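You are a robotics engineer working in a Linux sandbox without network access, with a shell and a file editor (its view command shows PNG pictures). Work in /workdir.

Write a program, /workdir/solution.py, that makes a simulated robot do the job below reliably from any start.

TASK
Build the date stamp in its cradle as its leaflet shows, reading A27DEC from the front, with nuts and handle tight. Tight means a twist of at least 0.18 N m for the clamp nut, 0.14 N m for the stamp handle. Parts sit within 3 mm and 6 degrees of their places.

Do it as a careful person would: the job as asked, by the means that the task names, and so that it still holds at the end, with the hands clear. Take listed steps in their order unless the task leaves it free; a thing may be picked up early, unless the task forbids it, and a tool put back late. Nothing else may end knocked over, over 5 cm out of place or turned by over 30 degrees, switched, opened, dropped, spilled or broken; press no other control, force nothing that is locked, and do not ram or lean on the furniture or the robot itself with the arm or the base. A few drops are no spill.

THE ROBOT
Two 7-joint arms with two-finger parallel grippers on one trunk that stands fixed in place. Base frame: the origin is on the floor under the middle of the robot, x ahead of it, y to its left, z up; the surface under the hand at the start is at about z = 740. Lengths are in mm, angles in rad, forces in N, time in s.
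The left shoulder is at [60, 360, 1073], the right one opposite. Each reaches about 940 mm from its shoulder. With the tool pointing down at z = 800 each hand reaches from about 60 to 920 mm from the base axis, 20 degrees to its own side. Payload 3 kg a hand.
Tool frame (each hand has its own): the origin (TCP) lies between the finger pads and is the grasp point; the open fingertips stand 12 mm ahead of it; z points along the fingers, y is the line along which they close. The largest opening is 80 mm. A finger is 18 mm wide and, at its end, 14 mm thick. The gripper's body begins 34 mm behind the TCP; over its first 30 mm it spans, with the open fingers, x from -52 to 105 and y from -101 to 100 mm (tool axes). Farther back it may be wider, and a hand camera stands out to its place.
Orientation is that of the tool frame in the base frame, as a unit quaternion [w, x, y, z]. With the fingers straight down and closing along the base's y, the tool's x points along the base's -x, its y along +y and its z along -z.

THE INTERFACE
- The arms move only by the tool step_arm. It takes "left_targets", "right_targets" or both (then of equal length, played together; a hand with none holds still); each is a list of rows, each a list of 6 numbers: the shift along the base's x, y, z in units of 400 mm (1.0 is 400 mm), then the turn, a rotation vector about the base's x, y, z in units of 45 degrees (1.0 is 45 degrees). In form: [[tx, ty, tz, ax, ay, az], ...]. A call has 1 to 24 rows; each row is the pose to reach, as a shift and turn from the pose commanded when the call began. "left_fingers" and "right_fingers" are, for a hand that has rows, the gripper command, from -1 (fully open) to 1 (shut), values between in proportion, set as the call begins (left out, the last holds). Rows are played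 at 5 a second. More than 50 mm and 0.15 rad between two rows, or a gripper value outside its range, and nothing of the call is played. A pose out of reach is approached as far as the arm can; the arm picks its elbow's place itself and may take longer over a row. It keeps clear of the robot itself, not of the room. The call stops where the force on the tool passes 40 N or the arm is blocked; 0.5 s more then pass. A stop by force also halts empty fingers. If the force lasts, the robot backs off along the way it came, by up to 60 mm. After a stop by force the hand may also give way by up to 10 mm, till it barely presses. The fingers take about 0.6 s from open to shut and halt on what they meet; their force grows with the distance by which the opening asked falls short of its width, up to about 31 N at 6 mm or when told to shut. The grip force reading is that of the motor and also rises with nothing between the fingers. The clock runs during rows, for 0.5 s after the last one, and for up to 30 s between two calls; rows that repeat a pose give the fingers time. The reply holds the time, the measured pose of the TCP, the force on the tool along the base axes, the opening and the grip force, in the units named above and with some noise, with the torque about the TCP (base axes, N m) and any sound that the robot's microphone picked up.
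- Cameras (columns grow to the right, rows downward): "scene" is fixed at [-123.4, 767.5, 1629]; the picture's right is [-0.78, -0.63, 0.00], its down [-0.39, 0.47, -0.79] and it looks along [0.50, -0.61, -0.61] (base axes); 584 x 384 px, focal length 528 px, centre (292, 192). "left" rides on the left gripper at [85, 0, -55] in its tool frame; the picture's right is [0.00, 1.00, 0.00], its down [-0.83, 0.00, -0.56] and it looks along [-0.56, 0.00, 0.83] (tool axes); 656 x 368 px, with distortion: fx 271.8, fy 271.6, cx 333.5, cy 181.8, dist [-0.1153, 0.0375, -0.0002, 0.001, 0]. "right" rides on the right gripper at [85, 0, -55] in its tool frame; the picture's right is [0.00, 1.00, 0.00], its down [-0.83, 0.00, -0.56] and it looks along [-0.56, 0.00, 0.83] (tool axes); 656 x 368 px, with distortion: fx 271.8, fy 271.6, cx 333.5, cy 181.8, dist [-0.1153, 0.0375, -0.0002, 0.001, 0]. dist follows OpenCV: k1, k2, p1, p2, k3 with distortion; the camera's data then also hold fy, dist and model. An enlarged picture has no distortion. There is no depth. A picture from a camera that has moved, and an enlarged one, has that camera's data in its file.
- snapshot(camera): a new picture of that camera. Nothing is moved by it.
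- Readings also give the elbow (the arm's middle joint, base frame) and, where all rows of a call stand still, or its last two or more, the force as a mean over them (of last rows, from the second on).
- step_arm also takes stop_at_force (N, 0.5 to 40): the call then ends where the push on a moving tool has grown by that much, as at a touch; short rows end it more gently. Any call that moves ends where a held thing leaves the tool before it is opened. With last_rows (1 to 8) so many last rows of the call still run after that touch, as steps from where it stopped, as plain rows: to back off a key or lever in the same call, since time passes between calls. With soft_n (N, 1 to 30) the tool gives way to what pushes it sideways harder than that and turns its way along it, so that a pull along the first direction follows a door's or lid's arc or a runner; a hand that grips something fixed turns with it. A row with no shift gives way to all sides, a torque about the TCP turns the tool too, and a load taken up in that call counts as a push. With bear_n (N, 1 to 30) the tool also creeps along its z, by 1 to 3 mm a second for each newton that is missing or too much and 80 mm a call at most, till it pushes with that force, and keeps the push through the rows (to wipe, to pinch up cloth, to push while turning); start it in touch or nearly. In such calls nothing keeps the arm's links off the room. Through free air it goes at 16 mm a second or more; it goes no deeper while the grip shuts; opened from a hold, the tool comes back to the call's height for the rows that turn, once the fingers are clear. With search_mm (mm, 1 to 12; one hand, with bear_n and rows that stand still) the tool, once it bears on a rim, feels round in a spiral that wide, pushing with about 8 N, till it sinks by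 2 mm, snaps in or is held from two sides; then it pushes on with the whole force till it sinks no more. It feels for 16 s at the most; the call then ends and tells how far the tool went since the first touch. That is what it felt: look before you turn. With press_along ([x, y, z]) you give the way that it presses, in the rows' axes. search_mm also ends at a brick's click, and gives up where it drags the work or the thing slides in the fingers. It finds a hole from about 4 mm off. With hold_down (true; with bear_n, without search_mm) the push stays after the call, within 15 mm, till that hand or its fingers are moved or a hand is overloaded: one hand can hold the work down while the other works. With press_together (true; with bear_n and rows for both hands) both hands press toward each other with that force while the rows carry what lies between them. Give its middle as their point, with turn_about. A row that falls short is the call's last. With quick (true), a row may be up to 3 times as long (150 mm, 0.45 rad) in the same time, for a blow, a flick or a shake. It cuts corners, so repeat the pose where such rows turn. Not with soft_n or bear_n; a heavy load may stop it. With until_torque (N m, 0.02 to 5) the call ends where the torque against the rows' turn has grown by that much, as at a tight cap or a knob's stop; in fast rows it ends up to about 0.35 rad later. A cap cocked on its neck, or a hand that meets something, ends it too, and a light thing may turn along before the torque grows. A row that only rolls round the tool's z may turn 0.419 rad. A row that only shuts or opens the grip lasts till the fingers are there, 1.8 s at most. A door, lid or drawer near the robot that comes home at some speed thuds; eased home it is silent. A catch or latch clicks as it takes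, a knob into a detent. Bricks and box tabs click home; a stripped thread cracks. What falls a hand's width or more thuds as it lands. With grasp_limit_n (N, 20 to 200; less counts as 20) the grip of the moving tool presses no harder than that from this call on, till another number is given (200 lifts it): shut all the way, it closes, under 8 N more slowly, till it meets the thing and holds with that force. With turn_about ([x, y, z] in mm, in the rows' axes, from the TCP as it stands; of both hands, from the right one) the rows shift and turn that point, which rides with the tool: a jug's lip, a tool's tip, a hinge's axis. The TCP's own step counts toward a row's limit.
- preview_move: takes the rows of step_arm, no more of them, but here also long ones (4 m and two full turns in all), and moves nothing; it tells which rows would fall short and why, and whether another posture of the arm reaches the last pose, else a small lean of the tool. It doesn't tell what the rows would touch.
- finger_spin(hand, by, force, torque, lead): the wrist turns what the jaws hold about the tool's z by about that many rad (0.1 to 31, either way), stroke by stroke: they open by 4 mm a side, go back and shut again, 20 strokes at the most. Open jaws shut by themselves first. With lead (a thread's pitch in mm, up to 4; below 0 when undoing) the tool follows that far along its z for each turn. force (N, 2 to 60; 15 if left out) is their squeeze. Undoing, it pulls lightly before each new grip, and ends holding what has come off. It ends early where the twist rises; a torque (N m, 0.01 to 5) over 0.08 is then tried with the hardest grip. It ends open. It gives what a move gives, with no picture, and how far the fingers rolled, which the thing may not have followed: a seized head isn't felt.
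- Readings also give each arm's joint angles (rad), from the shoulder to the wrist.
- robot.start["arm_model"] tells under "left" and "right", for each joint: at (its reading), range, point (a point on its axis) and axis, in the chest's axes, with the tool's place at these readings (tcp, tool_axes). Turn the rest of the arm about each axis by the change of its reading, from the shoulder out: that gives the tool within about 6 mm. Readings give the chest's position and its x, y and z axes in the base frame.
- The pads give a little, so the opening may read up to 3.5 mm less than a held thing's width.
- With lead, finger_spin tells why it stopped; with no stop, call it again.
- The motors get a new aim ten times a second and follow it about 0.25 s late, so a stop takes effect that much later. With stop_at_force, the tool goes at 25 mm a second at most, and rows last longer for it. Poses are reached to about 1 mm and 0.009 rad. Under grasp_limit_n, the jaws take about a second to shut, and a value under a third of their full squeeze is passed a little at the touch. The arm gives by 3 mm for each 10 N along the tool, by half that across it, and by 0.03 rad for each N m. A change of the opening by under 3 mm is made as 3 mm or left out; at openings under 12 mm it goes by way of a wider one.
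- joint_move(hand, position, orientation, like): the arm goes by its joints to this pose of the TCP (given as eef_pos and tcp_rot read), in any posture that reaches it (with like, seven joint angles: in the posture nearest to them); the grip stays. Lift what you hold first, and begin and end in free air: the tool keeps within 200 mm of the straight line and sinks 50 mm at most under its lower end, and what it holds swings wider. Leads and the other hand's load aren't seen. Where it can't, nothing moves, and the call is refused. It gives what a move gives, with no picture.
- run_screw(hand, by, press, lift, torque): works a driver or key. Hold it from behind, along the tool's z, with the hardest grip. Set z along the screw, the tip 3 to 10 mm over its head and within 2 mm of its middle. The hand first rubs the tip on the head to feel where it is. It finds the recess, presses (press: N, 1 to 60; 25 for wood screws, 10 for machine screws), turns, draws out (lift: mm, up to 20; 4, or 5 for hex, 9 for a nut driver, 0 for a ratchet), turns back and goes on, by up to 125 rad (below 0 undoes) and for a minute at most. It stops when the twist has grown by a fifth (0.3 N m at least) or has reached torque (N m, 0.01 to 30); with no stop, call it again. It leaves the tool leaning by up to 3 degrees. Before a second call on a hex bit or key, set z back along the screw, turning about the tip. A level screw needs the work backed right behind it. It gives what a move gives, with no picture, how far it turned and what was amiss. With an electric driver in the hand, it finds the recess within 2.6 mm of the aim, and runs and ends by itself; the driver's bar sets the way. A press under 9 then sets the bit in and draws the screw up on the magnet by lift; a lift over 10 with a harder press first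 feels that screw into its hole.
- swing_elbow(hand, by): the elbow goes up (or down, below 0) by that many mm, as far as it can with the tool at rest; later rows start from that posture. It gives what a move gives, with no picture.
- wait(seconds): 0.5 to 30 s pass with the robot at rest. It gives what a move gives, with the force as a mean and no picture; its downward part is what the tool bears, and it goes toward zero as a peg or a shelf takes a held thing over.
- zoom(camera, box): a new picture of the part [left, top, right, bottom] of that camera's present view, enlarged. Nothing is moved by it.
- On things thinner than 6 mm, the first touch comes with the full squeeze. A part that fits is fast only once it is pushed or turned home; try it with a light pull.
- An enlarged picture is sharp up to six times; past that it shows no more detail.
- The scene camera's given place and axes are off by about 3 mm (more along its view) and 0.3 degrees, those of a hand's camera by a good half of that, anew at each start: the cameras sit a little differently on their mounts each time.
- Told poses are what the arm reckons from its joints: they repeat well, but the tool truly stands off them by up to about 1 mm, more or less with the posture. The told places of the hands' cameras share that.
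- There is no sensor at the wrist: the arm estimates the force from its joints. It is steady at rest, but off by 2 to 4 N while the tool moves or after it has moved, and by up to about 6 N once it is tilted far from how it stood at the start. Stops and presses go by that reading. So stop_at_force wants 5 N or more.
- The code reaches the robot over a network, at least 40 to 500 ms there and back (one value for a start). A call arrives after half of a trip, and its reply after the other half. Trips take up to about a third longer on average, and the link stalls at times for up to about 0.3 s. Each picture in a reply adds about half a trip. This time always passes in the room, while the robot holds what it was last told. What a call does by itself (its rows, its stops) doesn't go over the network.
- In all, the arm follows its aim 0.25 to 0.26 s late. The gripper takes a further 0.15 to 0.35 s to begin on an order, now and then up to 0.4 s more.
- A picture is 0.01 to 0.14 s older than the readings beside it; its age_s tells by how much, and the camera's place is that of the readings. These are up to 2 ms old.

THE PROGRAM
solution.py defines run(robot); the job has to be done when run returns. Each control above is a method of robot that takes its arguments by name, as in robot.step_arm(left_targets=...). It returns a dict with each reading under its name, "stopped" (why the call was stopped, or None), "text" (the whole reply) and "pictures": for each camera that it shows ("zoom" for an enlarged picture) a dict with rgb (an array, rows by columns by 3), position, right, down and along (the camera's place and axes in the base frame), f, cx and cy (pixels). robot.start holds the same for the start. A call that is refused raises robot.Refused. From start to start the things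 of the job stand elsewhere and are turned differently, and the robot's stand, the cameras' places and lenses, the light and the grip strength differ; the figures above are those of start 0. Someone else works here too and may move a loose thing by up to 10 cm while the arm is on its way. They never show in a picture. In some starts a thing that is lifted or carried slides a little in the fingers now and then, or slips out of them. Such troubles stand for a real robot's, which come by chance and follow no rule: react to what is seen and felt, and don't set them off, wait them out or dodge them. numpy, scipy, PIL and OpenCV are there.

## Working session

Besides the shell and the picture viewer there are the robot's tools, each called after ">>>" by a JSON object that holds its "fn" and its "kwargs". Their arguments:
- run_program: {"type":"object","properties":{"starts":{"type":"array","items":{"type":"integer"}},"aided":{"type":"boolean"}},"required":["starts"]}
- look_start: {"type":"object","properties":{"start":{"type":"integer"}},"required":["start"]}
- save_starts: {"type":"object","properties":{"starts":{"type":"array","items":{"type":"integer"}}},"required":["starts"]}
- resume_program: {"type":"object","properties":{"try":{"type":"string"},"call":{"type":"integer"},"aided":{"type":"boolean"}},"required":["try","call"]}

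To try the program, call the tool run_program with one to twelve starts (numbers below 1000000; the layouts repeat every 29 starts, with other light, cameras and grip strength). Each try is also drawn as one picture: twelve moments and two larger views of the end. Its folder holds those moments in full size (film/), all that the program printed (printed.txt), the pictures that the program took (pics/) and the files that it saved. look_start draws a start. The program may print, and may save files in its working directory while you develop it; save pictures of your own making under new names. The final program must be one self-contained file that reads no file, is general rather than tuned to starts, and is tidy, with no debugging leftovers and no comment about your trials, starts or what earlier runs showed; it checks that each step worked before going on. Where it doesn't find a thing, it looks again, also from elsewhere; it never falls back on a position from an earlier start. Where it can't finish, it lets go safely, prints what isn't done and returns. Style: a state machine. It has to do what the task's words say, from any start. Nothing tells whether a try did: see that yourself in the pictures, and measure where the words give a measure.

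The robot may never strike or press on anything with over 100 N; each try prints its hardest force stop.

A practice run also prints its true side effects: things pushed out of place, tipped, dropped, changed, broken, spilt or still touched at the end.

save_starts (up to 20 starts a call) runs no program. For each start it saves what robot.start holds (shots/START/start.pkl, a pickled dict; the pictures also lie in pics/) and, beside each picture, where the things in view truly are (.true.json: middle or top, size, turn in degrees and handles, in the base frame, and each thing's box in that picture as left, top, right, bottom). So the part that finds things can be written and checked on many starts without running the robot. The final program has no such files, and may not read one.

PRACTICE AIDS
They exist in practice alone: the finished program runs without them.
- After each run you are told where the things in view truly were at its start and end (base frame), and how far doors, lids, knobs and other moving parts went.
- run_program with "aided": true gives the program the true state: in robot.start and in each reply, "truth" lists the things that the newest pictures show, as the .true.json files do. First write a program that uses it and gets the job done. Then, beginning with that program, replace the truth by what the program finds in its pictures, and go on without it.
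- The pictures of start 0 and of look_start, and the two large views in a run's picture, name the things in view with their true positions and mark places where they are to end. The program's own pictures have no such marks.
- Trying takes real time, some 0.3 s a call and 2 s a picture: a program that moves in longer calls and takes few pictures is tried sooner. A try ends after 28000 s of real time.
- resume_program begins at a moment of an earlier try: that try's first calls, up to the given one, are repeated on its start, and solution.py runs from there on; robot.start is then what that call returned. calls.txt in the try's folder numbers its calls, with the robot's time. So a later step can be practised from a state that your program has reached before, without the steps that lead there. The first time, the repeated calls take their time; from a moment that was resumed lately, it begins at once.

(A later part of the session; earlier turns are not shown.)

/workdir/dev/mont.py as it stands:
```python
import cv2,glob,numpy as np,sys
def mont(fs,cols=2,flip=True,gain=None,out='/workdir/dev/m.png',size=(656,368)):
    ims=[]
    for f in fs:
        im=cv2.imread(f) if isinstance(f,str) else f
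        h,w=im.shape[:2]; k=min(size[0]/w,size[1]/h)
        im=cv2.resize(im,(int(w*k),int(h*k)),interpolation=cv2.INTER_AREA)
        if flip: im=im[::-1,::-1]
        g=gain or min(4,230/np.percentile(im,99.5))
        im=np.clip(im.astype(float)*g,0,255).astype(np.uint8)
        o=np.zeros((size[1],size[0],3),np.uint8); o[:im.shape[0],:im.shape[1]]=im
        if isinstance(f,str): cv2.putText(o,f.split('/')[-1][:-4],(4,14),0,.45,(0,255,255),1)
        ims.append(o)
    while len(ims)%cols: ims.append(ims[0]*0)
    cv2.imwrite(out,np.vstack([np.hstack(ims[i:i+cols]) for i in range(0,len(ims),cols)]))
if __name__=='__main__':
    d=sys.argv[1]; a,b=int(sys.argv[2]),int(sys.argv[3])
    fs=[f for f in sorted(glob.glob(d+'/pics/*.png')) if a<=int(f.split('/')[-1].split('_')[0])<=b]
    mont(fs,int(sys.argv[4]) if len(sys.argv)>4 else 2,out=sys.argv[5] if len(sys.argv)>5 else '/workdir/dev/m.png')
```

```bash
cd /workdir && cat src/f_planning* && cat dev/dbg.py dev/inject.py dev/ev.sh
```

```text
# ---------------------------------------------------------------------------
# Planning: which arm and which grip bring a part to its place, and by way of where
# ---------------------------------------------------------------------------

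FINGER_GAP = 5.0   # between an open pad and the part, where there is room

# A line along which the fingers can close on a part: its height, its yaw in degrees and its length.
Hold = namedtuple('Hold', 'z yaw width gap cost', defaults=(FINGER_GAP, 0))
Grip = namedtuple('Grip', 'pose width opening cost')     # pose: of the tool, in the part's frame
Carry = namedtuple('Carry', 'arm grip start end final')  # start, end: poses of the part

# The holds on each part, and how many turns about its z leave the part the same.
HOLDS = {
    'frame': ([Hold(8, 0, 40), Hold(12, 90, 2 * SLOT_PITCH + 2.5, gap=1.5, cost=1.5)], 2),
    'type': ([Hold(20, 0, 24), Hold(20, 90, 16), Hold(20, 180, 24), Hold(20, 270, 16)], 1),
    'cover': ([Hold(3, 0, 36), Hold(12.5, 0, 6), Hold(12.5, 90, 6)], 2),
    'nut': ([Hold(12, 0, 26)], 12),
    'handle': ([Hold(57, 0, 33.5)], 24),
}


def gripper_points():
    """Points on the gripper's body, its camera and the wrist, in tool axes."""
    outline = [(-20, 75, -34), (20, 75, -34), (-18, 101, -41), (18, 101, -41), (-52, 55, -43),
               (85, 30, -39), (105, 45, -59)]
    body = skin(np.vstack([box((x,), (-y, y), (z, -110)) for x, y, z in outline]), 10)
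    return np.vstack([body[body[:, 2] > -109], skin(lathe([(58, -100), (58, -270)], 12), 30)])


def finger_points(gap=FINGER_GAP):
    """Points on the space that the two fingers sweep as they close on a part of no width."""
    one = np.vstack([skin(box((-9, 9), (0.1, 14 + gap), (-6, 12)), 3.2),
                     skin(np.vstack([box((-9, 9), (5, 16 + gap), (-6,)),
                                     box((-11.5, 11.5), (12, 28 + gap), (-30,))]), 7)])
    return np.vstack([one, one * [1, -1, 1]])


GRIPPER_POINTS, FINGER_POINTS = gripper_points(), finger_points()
FINGER_SIDES = np.sign(FINGER_POINTS[:, 1:2])


def hand_points(width, fingers=FINGER_POINTS):
    return np.vstack([GRIPPER_POINTS, fingers + np.sign(fingers) * Y * width / 2])


@functools.lru_cache(maxsize=None)
def grips_on(kind):
    """Every way to hold a part; it costs more the less the pads bear or the camera sees."""
    grips = []
    for z, yaw, width, gap, cost in HOLDS[kind.name][0]:
        pad = box(np.arange(-8, 9), (width / 2 - 0.8,), np.arange(-5.5, 11))
        hand = hand_points(width + 2, finger_points(gap - 1))
        for lean, depth in itertools.product(range(-180, 180, 10), range(0, 15, 2)):
            pose = shift(0, 0, z) @ turn(Z * yaw * DEG) @ turn(Y * lean * DEG) @ raised(DOWN, depth)
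            area = (kind.shape.clearance(apply(pose, pad)) < 0).sum()
            if area > min(60, 4 * width) and kind.shape.clearance(apply(pose, hand)).min() > 0.9:
                end_on = kind is HANDLE_KIND and pose[2, :3] @ unit(MOUNT[:3, 3]) > np.cos(22 * DEG)
                grips.append(Grip(pose, width, width + 2 * gap, cost + 40 / area + 0.5 * end_on))
    return grips


def axial_grip(kind):
    return min((grip for grip in grips_on(kind) if grip.pose[2, 2] < -0.999 and grip.pose[2, 3] > 15),
               key=lambda grip: grip.cost)


class Relief:
    """Heights of the things on the table, on a 1 mm grid."""

    CORNER, SIZE = np.array([0, -800]), np.array([1300, 1600])

    def __init__(self, world, without=None, besides=()):
        self.world = world
        heights = np.full(self.SIZE, TABLE_Z, np.float32)
        for thing in (*world.things, *besides):
            if thing is not without:
                low, high = thing.corners.min(0).astype(int), thing.corners.max(0) + 1
                floor = np.mgrid[low[0]:high[0], low[1]:high[1], TABLE_Z:TABLE_Z + 1].reshape(3, -1).T
                eye = apply(inverse(thing.pose), thing.centre * [1, 1, 0] + 5e5 * Z)
                tops = 5e5 - thing.shape.cast(eye, unit(apply(inverse(thing.pose), floor) - eye))[0]
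                cells = self.cells(floor)
                heights.flat[cells] = np.maximum(heights.flat[cells], tops)
        self.widened = {0: heights}

    def cells(self, points):
        x, y = (np.clip(np.int32(points[..., k] + (0.5 - self.CORNER[k])), 0, self.SIZE[k] - 1)
                for k in (0, 1))
        return x * self.SIZE[1] + y

    def headroom(self, points, margin):
        """How far a set of points is above whatever lies within a margin of it."""
        if margin not in self.widened:
            self.widened[margin] = ndimage.maximum_filter(self.widened[0], 2 * margin + 1)
        return (points[..., 2] - self.widened[margin].ravel()[self.cells(points)]).min(-1)

    def crowding(self, tools, widths, slack=0):
        """How near the hand comes to things at tool poses; infinite where it would touch."""
        spread = widths[:, None, None] / 2 * tools[:, None, :3, 1]
        fingers = apply_each(tools, FINGER_POINTS) + FINGER_SIDES * spread
        body = apply_each(tools, GRIPPER_POINTS)
        wrist = tools[:, :3, 3] - TOOL_LENGTH * tools[:, :3, 2]
        from_walls = np.minimum(self.from_walls(wrist) - 100, self.from_walls(body).min(-1))
        return (0.1 * ramp(self.headroom(fingers, 0 if slack else 1) + slack, 3, 0.5)
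                + 0.4 * ramp(self.headroom(body, 6 - slack) + slack, 15, 3)
                + 0.3 * (self.headroom(fingers, 4) < -slack) + 0.3 * (self.headroom(body, 16) < 0)
                + 0.5 * ramp(from_walls + slack, 40, 0))

    def from_walls(self, points):
        """Distance from the table's sides and back, beyond which the room may be in the way."""
        (_, right), (back, left) = self.world.table
        return np.min([points[..., 1] - right, left - points[..., 1], back - points[..., 0]], axis=0)

    def free_spots(self):
        """Places on the table; first the roomy ones near the middle of the robot's reach."""
        x, y = np.indices(self.SIZE) + self.CORNER[:, None, None]
        spots = np.dstack([x, y, self.widened[0]])
        bare = (self.widened[0] == TABLE_Z) & (self.world.inland(spots) > 0)
        room = cv2.distanceTransform(np.uint8(bare), cv2.DIST_L2, 3)
        worth = (np.minimum(room, 80) + 0.5 * np.minimum(self.world.inland(spots), 120)
                 - 0.1 * abs(y) - 0.2 * np.maximum(abs(x - 560) - 80, 0))
        usable = (room > 30) & (self.from_walls(spots) > 160) & (x % 12 == 0) & (y % 12 == 0)
        return spots[usable][np.argsort(-worth[usable])]


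class Planner:
    def __init__(self, world, arms):
        self.world, self.arms = world, arms
        self.random = np.random.default_rng(0)
        self.whim = 0.0   # size of a random cost, so that a retry goes another way

    def efforts(self, relief, tools, widths, slack=0):
        """Cost of tool poses, for each arm along the last axis."""
        shape = tools.shape[:-2]
        tools, widths = tools.reshape(-1, 4, 4), np.broadcast_to(widths, shape).ravel()
        tilt, cant = np.arccos(np.clip(-tools[:, 2, 2], -1, 1)), abs(tools[:, 2, 1])
        costs = 0.4 * (tilt + ramp(tilt / DEG, 45, 62 + slack) + ramp(cant, 0, 0.55))
        costs = costs[:, None] + self.whim * self.random.random((len(tools), len(self.arms)))
        left = np.flatnonzero(costs[:, 0] < np.inf)
        for k, arm in enumerate(self.arms):
            costs[left, k] += (0.7 * arm.strain(tools[left], 2 * slack)
                               + 0.4 * ramp(relief.from_walls(arm.elbow(tools[left])) + slack, 140, 90))
        left = np.flatnonzero(costs.min(1) < np.inf)
        for some in np.array_split(left, len(left) // 200 + 1):
            costs[some] += relief.crowding(tools[some], widths[some], slack)[:, None]
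        return costs.reshape(*shape, -1)

    def holding(self, relief, kind, poses, grips, slack=0):
        """Cost by pose, grip and arm of holding a part, and the turn about its z that is best."""
        angles = np.linspace(0, 2 * np.pi, HOLDS[kind.name][1], endpoint=False)
        held = np.array([[turn(Z * angle) @ grip.pose for grip in grips] for angle in angles])
        costs = self.efforts(relief, np.array(poses)[:, None, None] @ held,
                             [grip.width for grip in grips], slack)
        return costs.min(1), angles[costs.argmin(1)]

    def stopovers(self, relief, part):
        """Poses on the table at which a part can be set down and taken anew, with their costs."""
        kind, tilt = part.kind, np.arccos(np.clip(part.pose[2, 2], -1, 1)) / DEG
        ways = [(np.eye(4), 1.0)]
        if tilt > 45:
            ways.append((max(kind.rests, key=lambda rest: abs(rest[2, :2]) @ abs(part.pose[2, :2])
                             + rest[2, 2] * part.pose[2, 2]), 1.0))
            ways.append((ways[-1][0] @ turn(Z * np.pi), 1.0))
            if kind.name in ('type', 'nut'):
                ways += [(kind.laid(turn(Y * side * tip * DEG)), 1.6) for side in (-1, 1)
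                         for tip in (11, 101) if tip < tilt - 30]
        ways = [(turn(Z * yaw * DEG) @ way, cost) for way, cost in ways
                for yaw in range(0, 360 // (HOLDS[kind.name][1] if way[2, 2] == 1 else 1), 45)]
        points, taken = skin(kind.shape.bounds(), 12), set()
        for spot in relief.free_spots():
            if len(taken) < 7 and all(norm(spot - other) > 110 for other in taken):
                for way, cost in ways:
                    placed = spot + apply(way, points)
                    sunk = placed[:, 2].min() - TABLE_Z - 0.5
                    brink = ramp(self.world.inland(placed).min(), 110, 20)
                    if relief.headroom(placed, 12) > sunk and brink < np.inf:
                        taken.add(tuple(spot))
                        cramped = relief.headroom(placed, 30) < sunk
                        yield shift(spot) @ way, cost + 1.5 * brink + 0.4 * cramped

    def hemmed_in(self, part, later):
        """Whether things that are to come later would make a part much harder to take."""
        now, then = (self.holding(Relief(self.world, part, besides), part.kind, [part.pose],
                                  grips_on(part.kind))[0].min() for besides in ((), later))
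        return then > now + 0.4

    def carry(self, part, goal, held=None):
        """The first of the carries that bring a part to its goal, or with no goal to stand free.

        held is the arm and the grip that have it already, if any do.
        """
        relief = Relief(self.world, part)
        ends = [] if goal is None else [(goal, 0.0)]
        cost, carry = self.cheapest(relief, part, ends, True, held)
        if cost > 1.5:
            ends += self.stopovers(relief, part)
            cost, carry = self.cheapest(relief, part, ends, goal is not None, held)
        return carry

    def cheapest(self, relief, part, ends, to_goal, held):
        """Cost and first carry of the best way over (pose, toll) pairs; the goal comes first."""
        def placing(costs, grips):
            costs = costs.copy()
            if to_goal:
                costs[0] += np.array([[self.awkwardness(kind, grip)] for grip in grips])
            return costs

        if not ends:
            return np.inf, None
        kind, grips = part.kind, grips_on(part.kind)
        poses, tolls = map(np.array, zip(*ends))
        costs, turns = self.holding(relief, kind, [*poses, part.pose], grips)
        take, put = costs + [[grip.cost] for grip in grips], placing(costs[:-1], grips)
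        arrived = np.arange(len(poses)) == 0 if to_goal else poses[:, 2, 2] > 0.9
        to_go = np.where(arrived, tolls, np.inf)
        for _ in range(3):
            onward = (put + to_go[:, None, None]).min(0)
            to_go = np.minimum(to_go, tolls + (take[:-1] + onward).min((1, 2)))
        first, first_turns = take[-1], turns[-1]
        if held:
            grips = [held[1]]
            costs, turns = self.holding(relief, kind, poses, grips, slack=2)
            put = placing(costs, grips)
            first = np.array([[0 if arm is held[0] else np.inf for arm in self.arms]])
            first_turns = np.zeros(first.shape)
        total = first + put + to_go[:, None, None]
        end, grip, arm = np.unravel_index(total.argmin(), total.shape)
        if total.min() == np.inf:
            return np.inf, None
        return total.min(), Carry(self.arms[arm], grips[grip],
                                  part.pose @ turn(Z * first_turns[grip, arm]),
                                  poses[end] @ turn(Z * turns[end, grip, arm]), to_goal and end == 0)

    @staticmethod
    def awkwardness(kind, grip):
        """Cost of fitting a part with a grip; what is screwed on must be held along its axis."""
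        lean = norm(tilt_of(grip.pose)) / DEG
        if kind.name in ('nut', 'handle'):
            return 0 if lean < 2.5 and norm(inverse(grip.pose)[:2, 3]) < 1.5 else np.inf
        return ramp(lean, 0, 33) + ramp(abs(grip.pose[0, 3]), 15, 40)

    def viewpoint(self, spot, distance, favoured, earlier):
        """An arm and a tool pose that give a clear view of a spot, away from earlier eyes."""
        aim = shift(-apply(MOUNT, (0, -0.12 * distance, distance)))
        tilts = [np.zeros(3), *ring(15 * DEG, 0, 8), *ring(30 * DEG, 0, 8)]
        tools = np.array([tool_pose(spot, yaw * DEG, tilt) @ aim
                          for yaw in range(0, 360, 30) for tilt in tilts])
        relief = Relief(self.world)
        eyes = (tools @ MOUNT)[:, :3, 3]
        sights = unit(eyes - spot)
        lines = spot + sights[:, None] * np.arange(40, distance, 4)[:, None]
        costs = (0.5 * (relief.headroom(lines, 16) < 0) + 0.1 * sights[:, 0]
                 + (np.arccos(sights[:, 2]) / (30 * DEG) - 1) ** 2)
        for eye in earlier:
            costs += 0.7 * np.maximum(1 - norm(eyes - eye, axis=1) / (0.7 * distance), 0)
        costs = (costs[:, None] + self.efforts(relief, shift(0, 0, -20) @ tools, WIDEST)
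                 + [0 if arm is favoured else 0.15 for arm in self.arms])
        best, arm = np.unravel_index(costs.argmin(), costs.shape)
        return (self.arms[arm], tools[best]) if costs.min() < np.inf else None
import pickle,time as _t,traceback as _tb
np.set_printoptions(suppress=True,precision=2,linewidth=200)
_K=np.array([1,1,1,57.3,57.3,57.3]); _F=open('trace.txt','w'); _N=[0]; _CL=[0]; _J=[None]; _TR={}
def _log(*a): print(*a,file=_F,flush=True)
def _desc(T): return np.r_[T[:3,3],heading(T[:3,0])/DEG,np.arccos(np.clip(T[2,2],-1,1))/DEG].round(1)
def _wrap(cls,name,after=None,before=None):
    f=getattr(cls,name)
    def g(self,*a,**k):
        b=before(self,*a,**k) if before else None
        r=f(self,*a,**k)
        if after: after(self,r,b,*a,**k)
        return r
    setattr(cls,name,g)
def _read(self,r,b,reply):
    _CL[0]=reply.get('clock',0)
    ex=[l for l in reply.get('text','').split('\n') if l and not l.startswith(('left','right','chest','clock')) and 'stop_at_force' not in l and 'push on the tool' not in l]
    ex=[l for l in ex if not l.startswith(('stops so far','hardest press')) and 'as much as was asked' not in l and not l.startswith('joint')]
    el=reply.get(self.side+'_elbow'); gf=reply.get(self.side+'_grasp_force'); self.gf=gf
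    if el[1]<-410 or abs(self.joints[2])>.6: _log('      ELBOW',self.side,el,self.joints,self.tool[:3,3])
    if ex and _CL[0]>0: _log('      R',' | '.join(ex)[:260],'open',self.opening)
_wrap(Arm,'read',_read)
def _zoom(self,frame):
    r=self.robot.zoom(camera=self.side, box=[int(v) for v in frame]); picture=r['pictures']['zoom']; j=_J[0]
    _N[0]+=1
    pickle.dump(dict(side=self.side,c=picture,tool=self.tool,mount=self.mount,opening=self.opening,tint=self.table_tint,truth=r.get('truth'),table=j and j.world.table,
        things=j and [(KINDS.index(t.kind),t.pose,t.glyph,t.fixed,t is j.part) for t in j.world.things]),open('v%03d.pkl'%_N[0],'wb'))
    return View(picture, self.tool @ self.mount, fingers_at(self.tool, self.opening))
Arm.zoom=_zoom
_fit=fit; _Q=[0]
def fit(shape,pose,views,free):
    p,s=_fit(shape,pose,views,free)
    if not _Q[0]: _log('    v%d'%_N[0],next((k.name for k in KINDS if k.shape is shape),'?'),step_between(pose,p)*_K,round(s,2))
    return p,s
def _q(self,*a,**k): _Q[0]+=1; return list(self.things)
def _study(self,r,b,*a):
    _Q[0]-=1
    for t in b:
        if t not in self.things: _log('    v%d gone'%_N[0],t.kind.name,t.glyph,_desc(t.pose))
    for t in self.things:
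        if t not in b: _log('    v%d new'%_N[0],t.kind.name,t.glyph,_desc(t.pose),round(t.score,2))
_wrap(World,'study',_study,_q)
def _loc(self,r,b,t,*a): _Q[0]-=1; _log('    v%d locate'%_N[0],r,t.kind.name,t.glyph,_desc(t.pose),round(t.score,2))
_wrap(World,'locate',_loc,_q)
_wrap(Planner,'carry',lambda s,c,b,*a,**k:_log('    plan',c and (c.arm.side,c.grip.width,'lean',round(norm(tilt_of(c.grip.pose))/DEG,1),str(c.grip.pose[:3,3]),'tilts',[round(norm(tilt_of(p@c.grip.pose))/DEG) for p in(c.start,c.end)],str(_desc(c.end)),bool(c.final)),'%.0fs'%(_t.process_time()-b)),lambda *a,**k:_t.process_time())
_wrap(Job,'feel_to',lambda s,r,b,T:_log('    feel',step_between(T,s.arm.tool)*_K))
_wrap(Job,'seen_on',lambda s,r,b,seat,*a:_log('    seat',seat.name,r,step_between(seat.pose,seat.part.pose)[:3]))
_fh=fit_held
def fit_held(t,tool,v):
    _Q[0]+=1; p,s=_fh(t,tool,v); _Q[0]-=1
    _log('    v%d held'%_N[0],t.kind.name,step_between(np.eye(4),inverse(tool)@p@inverse(t.pose)@tool)*_K,round(s,2)); return p,s
_wrap(Arm,'set_fingers',lambda s,r,b,o:o==0 and _log('    shut',s.opening,s.gf))
def _state(name):
    f=getattr(Job,name)
    def g(self):
        _J[0]=self
        if name!='choose': _log('%.0f'%_CL[0],name.upper(),self.step.verb,self.step.seat.name,self.arm.side,self.step.tries)
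        try: return f(self)
        except Setback as e: _log('  !!',e,'open',self.arm.opening,_desc(self.arm.tool)); raise
        except Exception: _log(_tb.format_exc()); raise
    setattr(Job,name,g)
for _s in State: _state(_s.name.lower())
_R=[None]; _DR={}
_bj=Arm.by_joints
def _drop(self,tool,like):
    r=_bj(self,tool,like); j=_J[0]
    if _R[0] is None: _R[0]=np.random.default_rng(int(abs(self.robot.start['left_eef_pos'][0])*10))
    if not r and j and j.grip and j.arm is self:
        key=j.step.seat.name; p={'type':.3,'nut':.8,'handle':.6,'cover':.4,'frame':.3}[j.part.kind.name]
        if key not in _DR: _DR[key]=_R[0].random()<p
        if _DR[key] and _R[0].random()<.4 and j.world.inland(self.tool[:3,3])>110:
            _DR[key]=False; self.set_fingers(self.opening+8); self.set_fingers(0); return 'INJECTED: the held thing left the tool'
    return r
Arm.by_joints=_drop
_print=print
def print(*a,**k):
    if k or 'INJECTED' not in str(a[0]): _print(*a,**k)
#!/bin/bash
# notable events of runs
for d in /workdir/runs/$1*; do echo "== $(basename $d) $(tail -1 $d/trace.txt | cut -c1-60)"; grep -n -E '!!|ELBOW|  R |False|Error|SURVEY|SEARCH' $d/trace.txt | grep -v "rolled\|SURVEY fit type frame right 0" | cut -c1-${3:-150} | head -${2:-12}; done
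```

```bash
cd /workdir && cat dev/h1.py dev/sv.py; ls runs | tail -12
```

```text
__name__='x'
exec(open('dev/sv.py').read())
def wd(run,n):
    e=ld(run,n); w=World(); w.table=e['table']; w.things=[]
    for k,p,g,f,isp in e['things']:
        t=Thing(KINDS[k],p); t.glyph=g; t.fixed=f; w.things.append(t)
    return w
def W(run,n): e=ld(run,n); return V(e).sort_colours(e['tint'])
def trial(run,w,ns,c,name):
    t0=time.time(); n0=list(w.things); log=[]; cr=w.credit
    def credit(t,*a): r=cr(t,*a); log.append((r,t)); return r
    w.credit=credit; w.hunt([W(run,n) for n in ns[:3]]); new=[t for t in w.things if t not in n0]
    txt=''
    for t in new:
        txt+=' %s err %s tilt %d z %d sc %.2f cr %.2f'%(t.kind.name,c is not None and round(norm(t.centre-c),1),np.arccos(t.pose[2,2])/DEG,t.centre[2],t.score,max(r for r,x in log if x is t))
        if len(ns)>3 and norm(t.centre-c)<20: ok=w.locate(t,W(run,ns[5]),[V(ld(run,ns[4])),V(ld(run,ns[6]))]); txt+=' -> %s %.1f tilt %d %.2f %s'%(ok,norm(t.centre-c),np.arccos(min(1,t.pose[2,2]))/DEG,t.score,t.glyph)
    print(run[9:],name,txt,'| false %.2f'%max([r for r,x in log if all(norm(x.centre-t.centre)>15 for t in new)],default=0),'%.0fs'%(time.time()-t0),flush=True)
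    return new
for run in sys.argv[1:]:
    if run=='16': trial('031_start16',wd('031_start16',129),[129,132,136],np.array([735,47,812.]),'nut'); continue
    run='032_start'+run; got=[]
    for i,e in enumerate(pickle.load(open('runs/'+run+'/drops.pkl','rb'))):
        w=wd(run,e['n'][0])
        for t in got:
            o=next((x for x in w.things if x.kind is t.kind and x.pose[2,3]==600),None)
            if o: w.things[w.things.index(o)]=t
        got+=trial(run,w,e['n'],e.get('centre'),'%d %s'%(i,e['glyph'] or KINDS[e['kind']].name))
# show saved views with the things drawn: sv.py run n1 n2 ...  (suffix r: raw)
exec(open('/workdir/dev/env.py').read())
def ld(run,n):
    d=glob.glob('/workdir/runs/%s*'%run)[0] if not glob.glob('/workdir/runs/%s'%run) else '/workdir/runs/'+run
    return pickle.load(open('%s/v%03d.pkl'%(d,n),'rb'))
if __name__=='__main__':
    ims=[]
    for a in sys.argv[2:]:
        e=ld(sys.argv[1],int(a.rstrip('rp'))); v=V(e)
        it=[] if a.endswith('r') else [(KINDS[k].shape,p) for k,p,g,f,isp in e['things'] if (isp or not a.endswith('p')) and k>0]
        ims.append(draw(v,it,1))
    mont(ims,2 if len(ims)>1 else 1)
031_start27
031_start36
032_start0
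032_start15
032_start2
032_start28
033_start10
033_start11
033_start12
033_start13
033_start6
033_start9
```

```bash
cd /workdir && cat src/d_arm* && cat dev/env.py && grep -n "" runs/033_start12/trace.txt | grep -n -i "cover" | head -50 | cut -c1-190
```

```text
# ---------------------------------------------------------------------------
# An arm with its gripper and its camera
# ---------------------------------------------------------------------------

DOWN = turn(Y * np.pi)
MOUNT = shift(85, 0, -55) @ turn(-Y * np.arcsin(0.5625)) @ turn(Z * np.pi / 2)
WIDE_FRAME = (70, 0, 586, 290)   # the part of a hand's picture that the gripper leaves free
ROW_UNITS = np.repeat([400, 45 * DEG], 3)
WIDEST = 80.0
UPPER_ARM, FOREARM, FOREARM_CRANK = 326.6, 392.7, 12.1 * DEG
WRIST_OFFSET, TOOL_LENGTH = 88.0, 207.0
ROLL_MIDDLE = -45 * DEG          # middle of the last joint's range


def tool_pose(position, yaw=0.0, tilt=(0, 0, 0)):
    return shift(position) @ turn(tilt) @ turn(Z * yaw) @ DOWN


def tilt_of(tool):
    """Rotation vector from straight down to the way that the fingers point."""
    axis = np.cross(-Z, tool[:3, 2])
    return unit(axis) * np.arctan2(norm(axis), -tool[2, 2])


def ramp(value, easy, limit):
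    """A cost that is 0 on the easy side, rises to 1 at the limit and is infinite past it."""
    share = np.maximum((value - easy) / (limit - easy), 0)
    return np.where(share > 1, np.inf, share ** 2)


class Arm:
    def __init__(self, robot, side):
        self.robot, self.side = robot, side
        self.sign = 1 if side == 'left' else -1
        chest = shift(robot.start['chest position'])
        chest[:3, :3] = np.transpose(robot.start['chest axes'])
        self.shoulder = apply(chest, robot.start['arm_model'][side]['point'][0])
        self.home = tool_pose((380, self.sign * 370, 1100))
        self.lens = robot.snapshot(camera=side)['pictures'][side]
        self.mount, self.table_tint = MOUNT, None
        self.read(robot.start)

    def read(self, reply):
        def reading(name):
            return np.array(reply[f'{self.side}_{name}'], float)

        self.tool = shift(reading('eef_pos'))
        self.tool[:3, :3] = Rotation.from_quat(np.roll(reading('tcp_rot'), -1)).as_matrix()
        self.joints = reading('joint angles')
        self.opening = float(reading('grip_width'))
        return reply

    def posture(self, tools):
        """With the elbow up: the arm's stretch, the wrist's downward bend and its roll."""
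        x, z = tools[..., :3, 0], tools[..., :3, 2]
        hub = tools[..., :3, 3] - TOOL_LENGTH * z - self.shoulder
        out = forward = unit(np.cross(z, np.cross(Z, hub)))
        for _ in range(3):
            wrist = hub - WRIST_OFFSET * out
            stretch = norm(wrist, axis=-1, keepdims=True)
            cosine = (FOREARM ** 2 + stretch ** 2 - UPPER_ARM ** 2) / (2 * FOREARM * stretch)
            dip = np.arccos(np.minimum(cosine, 1)) + FOREARM_CRANK - np.arcsin(unit(wrist)[..., 2:])
            ahead = unit(wrist * [1, 1, 0])
            forearm = ahead * np.cos(dip) - Z * np.sin(dip)
            # A nearly straight wrist leaves a sideways lean to the elbow.
            forearm += forward * np.maximum(0.45 - dot(forearm, forward), 0)[..., None]
            out = unit(forearm - z * dot(forearm, z)[..., None])
        bend = np.arcsin(np.clip(-dot(z, ahead * np.sin(dip) + Z * np.cos(dip)), -1, 1))
        roll = self.sign * np.arctan2(dot(x, np.cross(z, out)), -dot(x, out))
        return stretch[..., 0], bend, ROLL_MIDDLE + wrap(roll - ROLL_MIDDLE)

    def strain(self, tools, slack=0.0):
        """How near tool poses are to the arm's limits; infinite for those out of reach."""
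        stretch, bend, roll = self.posture(tools)
        return (1.5 * ramp(stretch - slack, 650, 710) + ramp(stretch + slack, 380, 300)
                + 4 * ramp(bend / DEG + slack, 22, -22)
                + ramp((abs(roll - ROLL_MIDDLE) - 2 * np.minimum(bend, 0)) / DEG - slack, 100, 150)
                + ramp(self.sign * tools[..., 1, 3] + slack, -150, -230))

    def rolled(self, tool, angle):
        """A pose turned about the tool's z till the wrist is at an angle from its middle."""
        return tool @ turn(Z * (angle + self.sign * (self.posture(tool)[2] - ROLL_MIDDLE)))

    def elbow(self, tools):
        """About how far out to its own side the elbow may swing at tool poses."""
        hub = tools[..., :3, 3] - TOOL_LENGTH * tools[..., :3, 2] - self.shoulder
        lean = abs(dot(tools[..., :3, 2], unit(np.cross(Z, hub))))
        return self.shoulder + 0.45 * hub + 150 * self.sign * Y * lean[..., None]

    def coordinates(self, tool, roll=ROLL_MIDDLE):
        """Position, tilt and yaw of a tool pose; the yaw is the one nearest to a wrist angle."""
        position, tilt = tool[:3, 3], tilt_of(tool)
        near = heading(position - self.shoulder)
        near += self.sign * (roll - self.posture(tool_pose(position, near, tilt))[2])
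        return np.r_[position, tilt, near + wrap(heading(-(turn(-tilt) @ tool)[:3, 0]) - near)]

    def path(self, waypoints, step=40.0, angle=0.13):
        """Evenly spaced poses through the waypoints, turning the way that the wrist allows."""
        poses, a = [], self.coordinates(self.tool, self.joints[6])
        for waypoint in waypoints:
            b = self.coordinates(waypoint)
            if abs(wrap(b[6] - a[6])) < 0.3 and norm(b[:2] - a[:2]) < 20:
                b[6] = a[6] + wrap(b[6] - a[6])
            count = int(np.ceil(max(norm(b[:3] - a[:3]) / step, norm(b[3:] - a[3:]) / angle, 1)))
            poses += [tool_pose(c[:3], c[6], c[3:6]) for c in np.linspace(a, b, count + 1)[1:]]
            poses.append(waypoint)
            a = b
        return poses

    def rows(self, poses):
        rows = [(step_between(self.tool, pose) / ROW_UNITS).tolist() for pose in poses]
        return {f'{self.side}_targets': rows}

    def play(self, poses, opening=None, **options):
        """Go through poses, a row each; returns why the arm was stopped, or None."""
        if opening is not None:
            options[f'{self.side}_fingers'] = float(np.clip(1 - 2 * opening / WIDEST, -1, 1))
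        for first in range(0, len(poses), 23):
            part = poses[first:first + 23]
            stopped = self.read(self.robot.step_arm(**self.rows(part), **options))['stopped']
            miss = step_between(part[-1], self.tool)
            if stopped or norm(miss[:3]) > 8 or norm(miss[3:]) > 0.06:
                return stopped or 'the arm fell short'
        return None

    def move(self, *waypoints, step=40.0, **options):
        return self.play(self.path(waypoints, step), **options)

    def swing_to(self, target):
        """Go through free air in stages by the joints, which keeps the elbow up and off the walls."""
        for tool in self.path([target], step=200, angle=0.8)[:-1]:
            like = self.joints * [0, 1, 0, 1, 0, 1, 0] + [0.1, 0, -0.1, 0, 0, 0, 0]
            like[0] -= self.sign * heading(apply(tool, -TOOL_LENGTH * Z) - self.shoulder)
            like[5:] = self.posture(tool)[1:]
            stopped = self.by_joints(tool, like) if self.strain(tool, 8) < np.inf else self.move(tool)
            if stopped:
                return stopped
        return None

    def by_joints(self, tool, like):
        orientation = np.roll(Rotation.from_matrix(tool[:3, :3]).as_quat(), 1)
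        try:
            return self.read(self.robot.joint_move(
                hand=self.side, position=tool[:3, 3].tolist(), orientation=orientation.tolist(),
                like=like.tolist()))['stopped']
        except self.robot.Refused:
            return self.move(tool)

    def set_fingers(self, opening):
        self.play([self.tool] * 5, opening, grasp_limit_n=100)

    def zoom(self, frame):
        picture = self.robot.zoom(camera=self.side, box=[int(v) for v in frame])['pictures']['zoom']
        return View(picture, self.tool @ self.mount, fingers_at(self.tool, self.opening))

    def look_around(self):
        return self.zoom(WIDE_FRAME).sort_colours(self.table_tint)

    def look_at(self, points):
        """An enlarged view that just takes in the points."""
        lens = self.lens
        local = apply(inverse(self.tool @ self.mount), points)
        flat = np.clip(local[:, :2] / np.maximum(local[:, 2:], 20), -1.4, 1.4)
        r2 = (flat ** 2).sum(1, keepdims=True)
        uv = flat * (1 + lens['dist'][0] * r2 + lens['dist'][1] * r2 ** 2) * lens['f']
        size = np.array(lens['rgb'].shape[1::-1])
        uv = np.clip(uv + (lens['cx'], lens['cy']), 0, size)
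        half = size / 2 * np.clip((np.ptp(uv, axis=0) / size).max(), 1 / 6, 1)
        middle = np.clip((uv.min(0) + uv.max(0)) / 2, half, size - half)
        return self.zoom(np.r_[middle - half, middle + half])

    def calibrate(self):
        """Find how the camera sits on the gripper from pictures of the two open fingers."""
        fingers = [pose for _, pose in fingers_at(np.eye(4), self.opening)]
        pieces = [(apply(pose, p), colour) for pose in fingers for p, colour in FINGER.pieces]
        views = [self.look_at(apply(self.tool @ pose, box((-14, 14), (-4, 28), (-24, 16))))
                 for pose in fingers]
        for view in views:
            view.blockers = []
        eye = shift(self.mount[:3, 3])
        pair = Shape([(apply(inverse(eye), p), colour) for p, colour in pieces], spacing=0.6)
        seen, score = fit(pair, self.tool @ eye, views, freedom((2.5, 2.5, 2.5), (0.2, 0.2, 0.2)))
        if score > 0.5:
            self.mount = eye @ inverse(seen) @ self.tool @ self.mount
        return score > 0.5
import glob,pickle,sys,time
sys.path.insert(0,'/workdir/dev')
from mont import mont
for _f in sorted(glob.glob('/workdir/src/*.py')): exec(compile(open(_f).read(),_f,'exec'))
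np.set_printoptions(suppress=True,precision=2,linewidth=170)
from scipy.optimize import least_squares
def draw(view,items,up=2,crop=False):
    im=cv2.resize(view.rgb[...,::-1],None,fx=up,fy=up,interpolation=cv2.INTER_CUBIC)
    im=np.clip(im*min(3,230/np.percentile(im,99.5)),0,255).astype(np.uint8); al=[]
    for shape,pose in items:
        o=Outline(shape,pose,view,3000)
        for u in (view.project(apply(pose,o.points))+.5)*up-.5:
            al.append(u); x,y=np.rint(u).astype(int); im[y:y+(2 if up>1 else 1),x:x+(2 if up>1 else 1)]=(255,0,255)
    if crop and al:
        lo=np.maximum(np.min(al,0)-30,0).astype(int); hi=(np.max(al,0)+30).astype(int); im=im[lo[1]:hi[1],lo[0]:hi[0]]
    return im
def told_tool(r,h):
    q=r[h+'_tcp_rot']; T=shift(r[h+'_eef_pos']); T[:3,:3]=Rotation.from_quat([*q[1:],q[0]]).as_matrix(); return T
def ortho(view,T,w,h,res):
    a,b=np.meshgrid((np.arange(w)-(w-1)/2)*res,-(np.arange(h)-(h-1)/2)*res)
    return sample(view.rgb,view.project(apply(T,np.dstack([a,b,0*a]))),cv2.BORDER_CONSTANT)[...,::-1].copy()
def pts(shape,corners,idx):
    s=shape.samples[idx]; a=corners[s[:,0].astype(int)]; b=corners[s[:,1].astype(int)]
    return a+(b-a)*s[:,4:]
def corners_of(m): return np.vstack([p for p,_ in m[0]]+list(m[1]))
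def measure(make,par,fixed,poses,views,free,reaches=(6,4,3,2,2),spacing=1.5,sig=1.):
    """fit shape parameters, each view with its own small pose change"""
    par=dict(par); names=[k for k in par if k not in fixed]; par0=dict(par); nf=len(free); x=np.zeros(len(names)+nf*len(views))
    def un(x):
        p=dict(par0); p.update({k:par0[k]+x[i] for i,k in enumerate(names)})
        return p,[moved(T,x[len(names)+nf*i:][:nf]@free) for i,T in enumerate(poses)]
    for reach in reaches:
        par,P=un(x); sh=Shape(*make(**par),spacing=spacing)
        M=[]
        for T,v in zip(P,views):
            o=Outline(sh,T,v,1500); M.append((o,*o.match(T,reach)))
        def res(x):
            p,P=un(x); c=corners_of(make(**p)); r=[]
            for T,(o,uv,ac,w) in zip(P,M):
                e=((o.view.project(apply(T,pts(sh,c,o.index)))-uv)*ac).sum(1); s=.35*reach
                r.append(w*np.sign(e)*s*np.sqrt(np.log1p((e/s)**2)))
            return np.r_[np.concatenate(r),x[:len(names)]/sig,x[len(names):]*2]
        s=least_squares(res,x,method='lm',max_nfev=8*(len(x)+1),diff_step=None); x=s.x
    par,P=un(x); sh=Shape(*make(**par),spacing=spacing)
    sd=np.sqrt(np.diag(np.linalg.inv(s.jac.T@s.jac)))
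    print(' '.join('%s=%.2f(%.2f)'%(k,par[k],sd[i]) for i,k in enumerate(names)))
    print('support',np.array([support(sh,T,[v]) for T,v in zip(P,views)]))
    return sh,P,par
SV=[1,3,5,7,8,10,16,17,18,21,22,26]
def load(s): return pickle.load(open(f'/workdir/runs/007_start{s}/sv.pkl','rb'))
GL={'letter a':'A','letter b':'B','letter c':'C','letter d':'D','letter e':'E','figure two':'2','figure three':'3','figure four':'4','figure seven':'7'}
K=np.array([1,1,1,57.3,57.3,57.3])
def desc(T): return np.r_[T[:3,3],heading(T[:3,0])/DEG,turn_between(turn(Z*heading(T[:3,0])),T)[:2]/DEG]
def V(e,mount=None): return View(e['c'],e['tool']@(e['mount'] if mount is None else mount),fingers_at(e['tool'],e['opening']))
def measure2(make,par,fixed,groups,free,reaches=(8,6,4,3,2,2),spacing=1.,sig=1.,jit=.12):
    """groups: (pose, views); views of a group share the pose up to a small jitter"""
    names=[k for k in par if k not in fixed]; par0=dict(par); nf=len(free); views=[v for _,vs in groups for v in vs]; gi=[i for i,(_,vs) in enumerate(groups) for v in vs]
    n0=len(names); n1=n0+nf*len(groups); x=np.zeros(n1+3*len(views))
    def un(x):
        p=dict(par0); p.update({k:par0[k]+x[i] for i,k in enumerate(names)})
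        return p,[shift(x[n1+3*j:][:3]*jit)@moved(groups[g][0],x[n0+nf*g:][:nf]@free) for j,g in enumerate(gi)]
    for reach in reaches:
        par,P=un(x); sh=Shape(*make(**par),spacing=spacing); M=[]
        for T,v in zip(P,views):
            o=Outline(sh,T,v,1500); M.append((o,*o.match(T,reach)))
        def res(x):
            p,P=un(x); c=corners_of(make(**p)); r=[]
            for T,(o,uv,ac,w) in zip(P,M):
                e=((o.view.project(apply(T,pts(sh,c,o.index)))-uv)*ac).sum(1); s=.35*reach
                r.append(.4*w*np.sign(e)*s*np.sqrt(np.log1p((e/s)**2)))
            return np.r_[np.concatenate(r),x[:n0]/sig,x[n0:]]
        s=least_squares(res,x,method='trf',max_nfev=8); x=s.x
    par,P=un(x); sh=Shape(*make(**par),spacing=spacing)
    sd=np.sqrt(np.diag(np.linalg.inv(s.jac.T@s.jac)))
    print(' '.join('%s=%.2f(%.2f)'%(k,par[k],sd[i]) for i,k in enumerate(names)))
    print('support',np.array([support(sh,T,[v]) for T,v in zip(P,views)]),'jitter',np.abs(x[n1:]).max()*jit)
    return sh,P,par
def geo0(tag):
    cal=pickle.load(open('/workdir/dev/cal0.pkl','rb'))
    return cal,[e for e in pickle.load(open('/workdir/runs/006_start0/geo.pkl','rb')) if e['tag']==tag]
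def camera_pose(picture):
    u, _, vt = np.linalg.svd(np.c_[picture['right'], picture['down'], picture['along']])
    pose = shift(picture['position'])
    pose[:3, :3] = u @ vt
    return pose


23:23:    v12 new cover None [484.5 -76.1 741.7   9.6   1.1] 0.64
93:93:305 RECOVER fit type 2 right 1.5
683:683:670 INSPECT fit clear cover right 0.5
684:684:    v96 locate True cover None [484.5 -75.8 740.4   8.7   0.2] 0.65
686:686:686 PICK fit clear cover right 0.5
687:687:    v97 cover [ 0.09 -0.06  0.14  0.05 -0.04  0.02] 0.04
688:688:  !! the cover is not as it was last seen open 45.9 [ 484.3  -75.5  808.2 -171.1  179.5]
689:689:704 RECOVER fit clear cover left 1.5
690:690:706 INSPECT fit clear cover left 2.0
691:691:    v101 locate False cover None [484.5 -75.8 740.4   8.7   0.2] 0.65
692:692:721 SEARCH fit clear cover left 2.5
694:694:    v104 cover [ 3.66  1.07 -3.67  0.08 -3.65 -0.59] 0.52
695:695:    v104 cover [ 2.58  0.04 -1.   14.49 -2.47  0.04] 0.49
696:696:    v104 cover [ 3.04  3.2  -4.28  2.63 -1.26  0.12] 0.56
697:697:    v104 cover [ 7.44  2.17 -7.96  0.28  2.37 -2.26] 0.48
698:698:    v104 cover [ 1.5   0.89 -4.62 -0.23 -5.24  2.69] 0.43
699:699:    v104 cover [ 3.1   2.76 -9.18  0.55  3.79  1.1 ] 0.54
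700:700:    v104 cover [ 3.09  2.66 -9.09 19.71  3.8   1.71] 0.54
701:701:    v104 cover [ 3.35  4.43 -8.88  3.01  1.92  0.51] 0.47
702:702:    v104 cover [ 6.64  2.24 -9.67 -3.27  6.36 -3.16] 0.35
703:703:    v104 cover [  6.9    4.48 -15.87   0.45  -8.     1.12] 0.54
704:704:    v104 cover [-1.04  3.21 -4.72  0.25  0.32  0.65] 0.64
705:705:    v104 cover [-0.99  2.9  -4.42 19.38  0.51  0.65] 0.63
706:706:    v104 cover [ -1.08   3.47  -4.96 -18.85   0.14   0.64] 0.65
707:707:    v104 cover [ 1.27 -2.07  2.01 -3.21  6.71 -4.12] 0.55
708:708:    v104 cover [-3.86 -1.94  1.78 -3.27 -7.85  4.08] 0.55
709:709:    v104 cover [ 0.29  5.54 -6.83 -0.51 -0.02 -0.07] 0.54
710:710:    v104 cover [ 0.28  5.45 -6.76 18.72  0.21 -0.12] 0.54
711:711:    v104 cover [ 0.23  7.54 -9.84 -5.01 -0.07 -0.11] 0.48
712:712:    v104 cover [  0.55  10.49 -13.04  -0.54  11.76   0.03] 0.54
713:713:    v104 cover [  0.8   10.58 -13.14  -0.24 -11.37   0.05] 0.53
714:714:    v104 cover [-0.9   0.87 -3.65 -2.18  0.01  0.34] 0.52
715:715:    v104 cover [ 4.52 -1.21  1.49 13.11 -0.37  0.34] 0.44
716:716:    v104 cover [-1.99  2.77 -4.46  4.32 -1.81 -0.32] 0.43
717:717:    v104 cover [-3.32 -0.03 -2.32 -6.29  7.81 -2.23] 0.41
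718:718:    v104 cover [-6.21  1.91 -6.91 -3.62 -7.15  2.74] 0.39
719:719:    v104 cover [ 3.04  0.44 -2.47 -2.72 -0.31  3.65] 0.51
720:720:    v104 cover [-4.19  1.86 -2.91  2.51 -1.86  3.1 ] 0.37
721:721:    v104 cover [ 2.16 -0.67  0.16 13.45 -3.13  3.17] 0.43
722:722:    v104 cover [ 0.99  2.43 -1.83  7.15 -2.83  3.86] 0.33
723:723:    v104 cover [-5.47  0.   -2.57 -5.48  5.45  0.13] 0.4
724:724:    v104 cover [-5.89  2.07 -7.22  2.72  0.23  0.19] 0.54
725:725:    v104 cover [-5.89  1.98 -7.13 21.9   0.42  0.17] 0.54
726:726:    v104 cover [ -5.91   2.16  -7.27 -16.53   0.05   0.19] 0.54
727:727:    v104 cover [-2.26  1.6  -6.26 -1.07  4.59 -3.26] 0.35
728:728:    v104 cover [ -9.1    4.06 -12.95   2.4  -10.32   1.02] 0.46
729:729:    v104 cover [ 2.18 -2.57  1.28 -3.97  1.33  1.04] 0.27
730:730:    v104 cover [  1.11   1.92  -1.08 -12.41  -0.17   0.4 ] 0.35
731:731:    v104 cover [ 4.48 -2.43  3.71  2.04  2.38  1.4 ] 0.28
732:732:    v104 cover [ 6.6   6.73  1.6   4.76 -0.21 -1.07] 0.3
```

```bash
cd /workdir && sed -n '683,$p' runs/033_start12/trace.txt | awk '!/^    v[0-9]+ cover \[/ || prev ~ /PICK/ {print} {prev=$0}' | cut -c1-170 | head -90; cat runs/033_start12/printed.txt; ls runs/033_start12 | grep -v '^v[0-9]'
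```

```text
670 INSPECT fit clear cover right 0.5
    v96 locate True cover None [484.5 -75.8 740.4   8.7   0.2] 0.65
    plan ('left', 36, 'lean', np.float64(0.0), '[ 0.  0. 13.]', 'tilts', [0, 0], '[635.7 -24.7 788.5 -89.9   0.1]', True) 0s
686 PICK fit clear cover right 0.5
    v97 cover [ 0.09 -0.06  0.14  0.05 -0.04  0.02] 0.04
  !! the cover is not as it was last seen open 45.9 [ 484.3  -75.5  808.2 -171.1  179.5]
704 RECOVER fit clear cover left 1.5
706 INSPECT fit clear cover left 2.0
    v101 locate False cover None [484.5 -75.8 740.4   8.7   0.2] 0.65
721 SEARCH fit clear cover left 2.5
      ELBOW right [21.9, -418.0, 1391.9] [ 0.62 -0.44 -0.32  2.64 -0.16  0.94 -0.36] [ 432.5 -244.9 1022.4]
752 INSPECT fit clear cover right 3.0
    v108 locate True cover None [493.5  -8.9 741.7   0.5   0.3] 0.65
    plan ('right', 36, 'lean', np.float64(0.0), '[ 0.  0. 13.]', 'tilts', [0, 0], '[635.7 -24.7 788.5  90.1   0.1]', True) 0s
782 PICK fit clear cover left 3.0
      ELBOW right [16.2, -426.9, 1390.0] [ 0.63 -0.47 -0.34  2.7  -0.19  0.9   0.44] [ 417.5 -249.5 1006.3]
    feel [-0.19 -0.02 -0.07  0.09  0.41 -0.1 ]
    feel [ 0.11 -0.12 -0.27  0.21 -0.28 -0.1 ]
    shut 35.1 24.9
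    v110 held cover [ 0.46 -0.02  0.19  0.    0.64 -0.11] 0.67
808 CARRY fit clear cover right 3.0
    plan ('right', 36, 'lean', np.float64(0.6), '[ 0.46  0.02 13.19]', 'tilts', [1, 1], '[635.7 -24.7 788.5  90.1   0.1]', True) 0s
    shut 0.0 17.8
  !! INJECTED: the held thing left the tool open 0.0 [ 564.4  -16.7  844.6 -134.7  179.3]
818 RECOVER fit clear cover right 4.0
822 SEARCH fit clear cover right 4.5
854 INSPECT fit clear cover left 5.0
      ELBOW right [18.1, -416.8, 1392.1] [ 0.59 -0.45 -0.3   2.62 -0.15  0.96 -0.11] [ 435.  -249.6 1032.5]
    v117 locate True cover None [561.3   0.  758.8  78.5  91. ] 0.54
    plan None 1s
  !! the cover cannot be taken as it lies open 79.8 [544.  -10.3 896.6 -89.7 179.6]
890 RECOVER fit clear cover right 6.0
895 INSPECT fit clear cover right 6.5
    v121 locate True cover None [560.8   0.2 758.3  78.6  89.5] 0.52
    plan None 2s
  !! the cover cannot be taken as it lies open 79.8 [ 515.1   26.   887.1 -179.   164.7]
926 RECOVER fit clear cover right 7.5
932 INSPECT fit clear cover right 8.0
    v125 locate True cover None [561.3   0.2 758.   78.5  89.7] 0.51
    plan None 1s
  !! the cover cannot be taken as it lies open 79.8 [ 521.   -34.2  885.6 -119.1  165. ]
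947 RECOVER fit clear cover right 9.0
952 INSPECT fit clear cover right 9.5
    v129 locate True cover None [561.8  -0.4 763.8  78.5  78. ] 0.47
    plan None 2s
  !! the cover cannot be taken as it lies open 79.8 [546.   14.3 893.3 120.  179.9]
976 RECOVER fit clear cover left 10.5
982 INSPECT fit clear cover left 11.0
    v133 locate True cover None [562.8   0.1 770.7  78.4 100.2] 0.45
    plan None 1s
  !! the cover cannot be taken as it lies open 79.8 [ 577.5   -5.8  899.6 -149.5  164.9]
998 RECOVER fit clear cover left 12.0
1004 INSPECT fit clear cover left 12.5
    v137 locate False cover None [562.8   0.1 770.7  78.4 100.2] 0.45
1032 SEARCH fit clear cover right 13.0
1072 SURVEY fit clear cover right 14.0
    v148 new cover None [569.    5.3 752.8  80.8  13.6] 0.46
1114 INSPECT fit clear cover right 14.5
      ELBOW right [18.0, -421.9, 1390.7] [ 0.58 -0.46 -0.35  2.56 -0.15  1.08 -0.32] [ 438.9 -278.  1046.9]
    v152 locate False cover None [569.    5.3 752.8  80.8  13.6] 0.46
1134 SEARCH fit clear cover right 15.0
1163 INSPECT fit clear cover left 15.5
    v159 locate True cover None [555.5 -14.8 755.   78.5   0.3] 0.36
    plan ('right', 36, 'lean', np.float64(0.0), '[ 0.  0. 13.]', 'tilts', [0, 0], '[635.7 -24.7 788.5  90.1   0.1]', True) 0s
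1195 PICK fit clear cover left 15.5
    v160 cover [ 0.02  0.28  0.2   0.03 -0.01  0.14] 0.1
  !! the cover is not as it was last seen open 45.9 [ 555.4  -14.7  823.7 -101.6  179.7]
1214 GIVE_UP fit clear cover right 16.5
1214 RELEASE fit clear cover right 16.5
1214 FINISH fit clear cover right 16.5
fit the clear cover: the cover is not as it was last seen
fit the clear cover: the cover cannot be taken as it lies
fit the clear cover: the cover cannot be taken as it lies
fit the clear cover: the cover cannot be taken as it lies
fit the clear cover: the cover cannot be taken as it lies
fit the clear cover: the cover cannot be taken as it lies
fit the clear cover: the cover is not as it was last seen
Not done: fit the clear cover, fit the right clamp nut, run down the right clamp nut, fit the left clamp nut, run down the left clamp nut, tighten the left clamp nut, fit the stamp handle, run down the stamp handle, tighten the stamp handle.
calls.txt
film.png
printed.txt
solution.py
trace.txt
```

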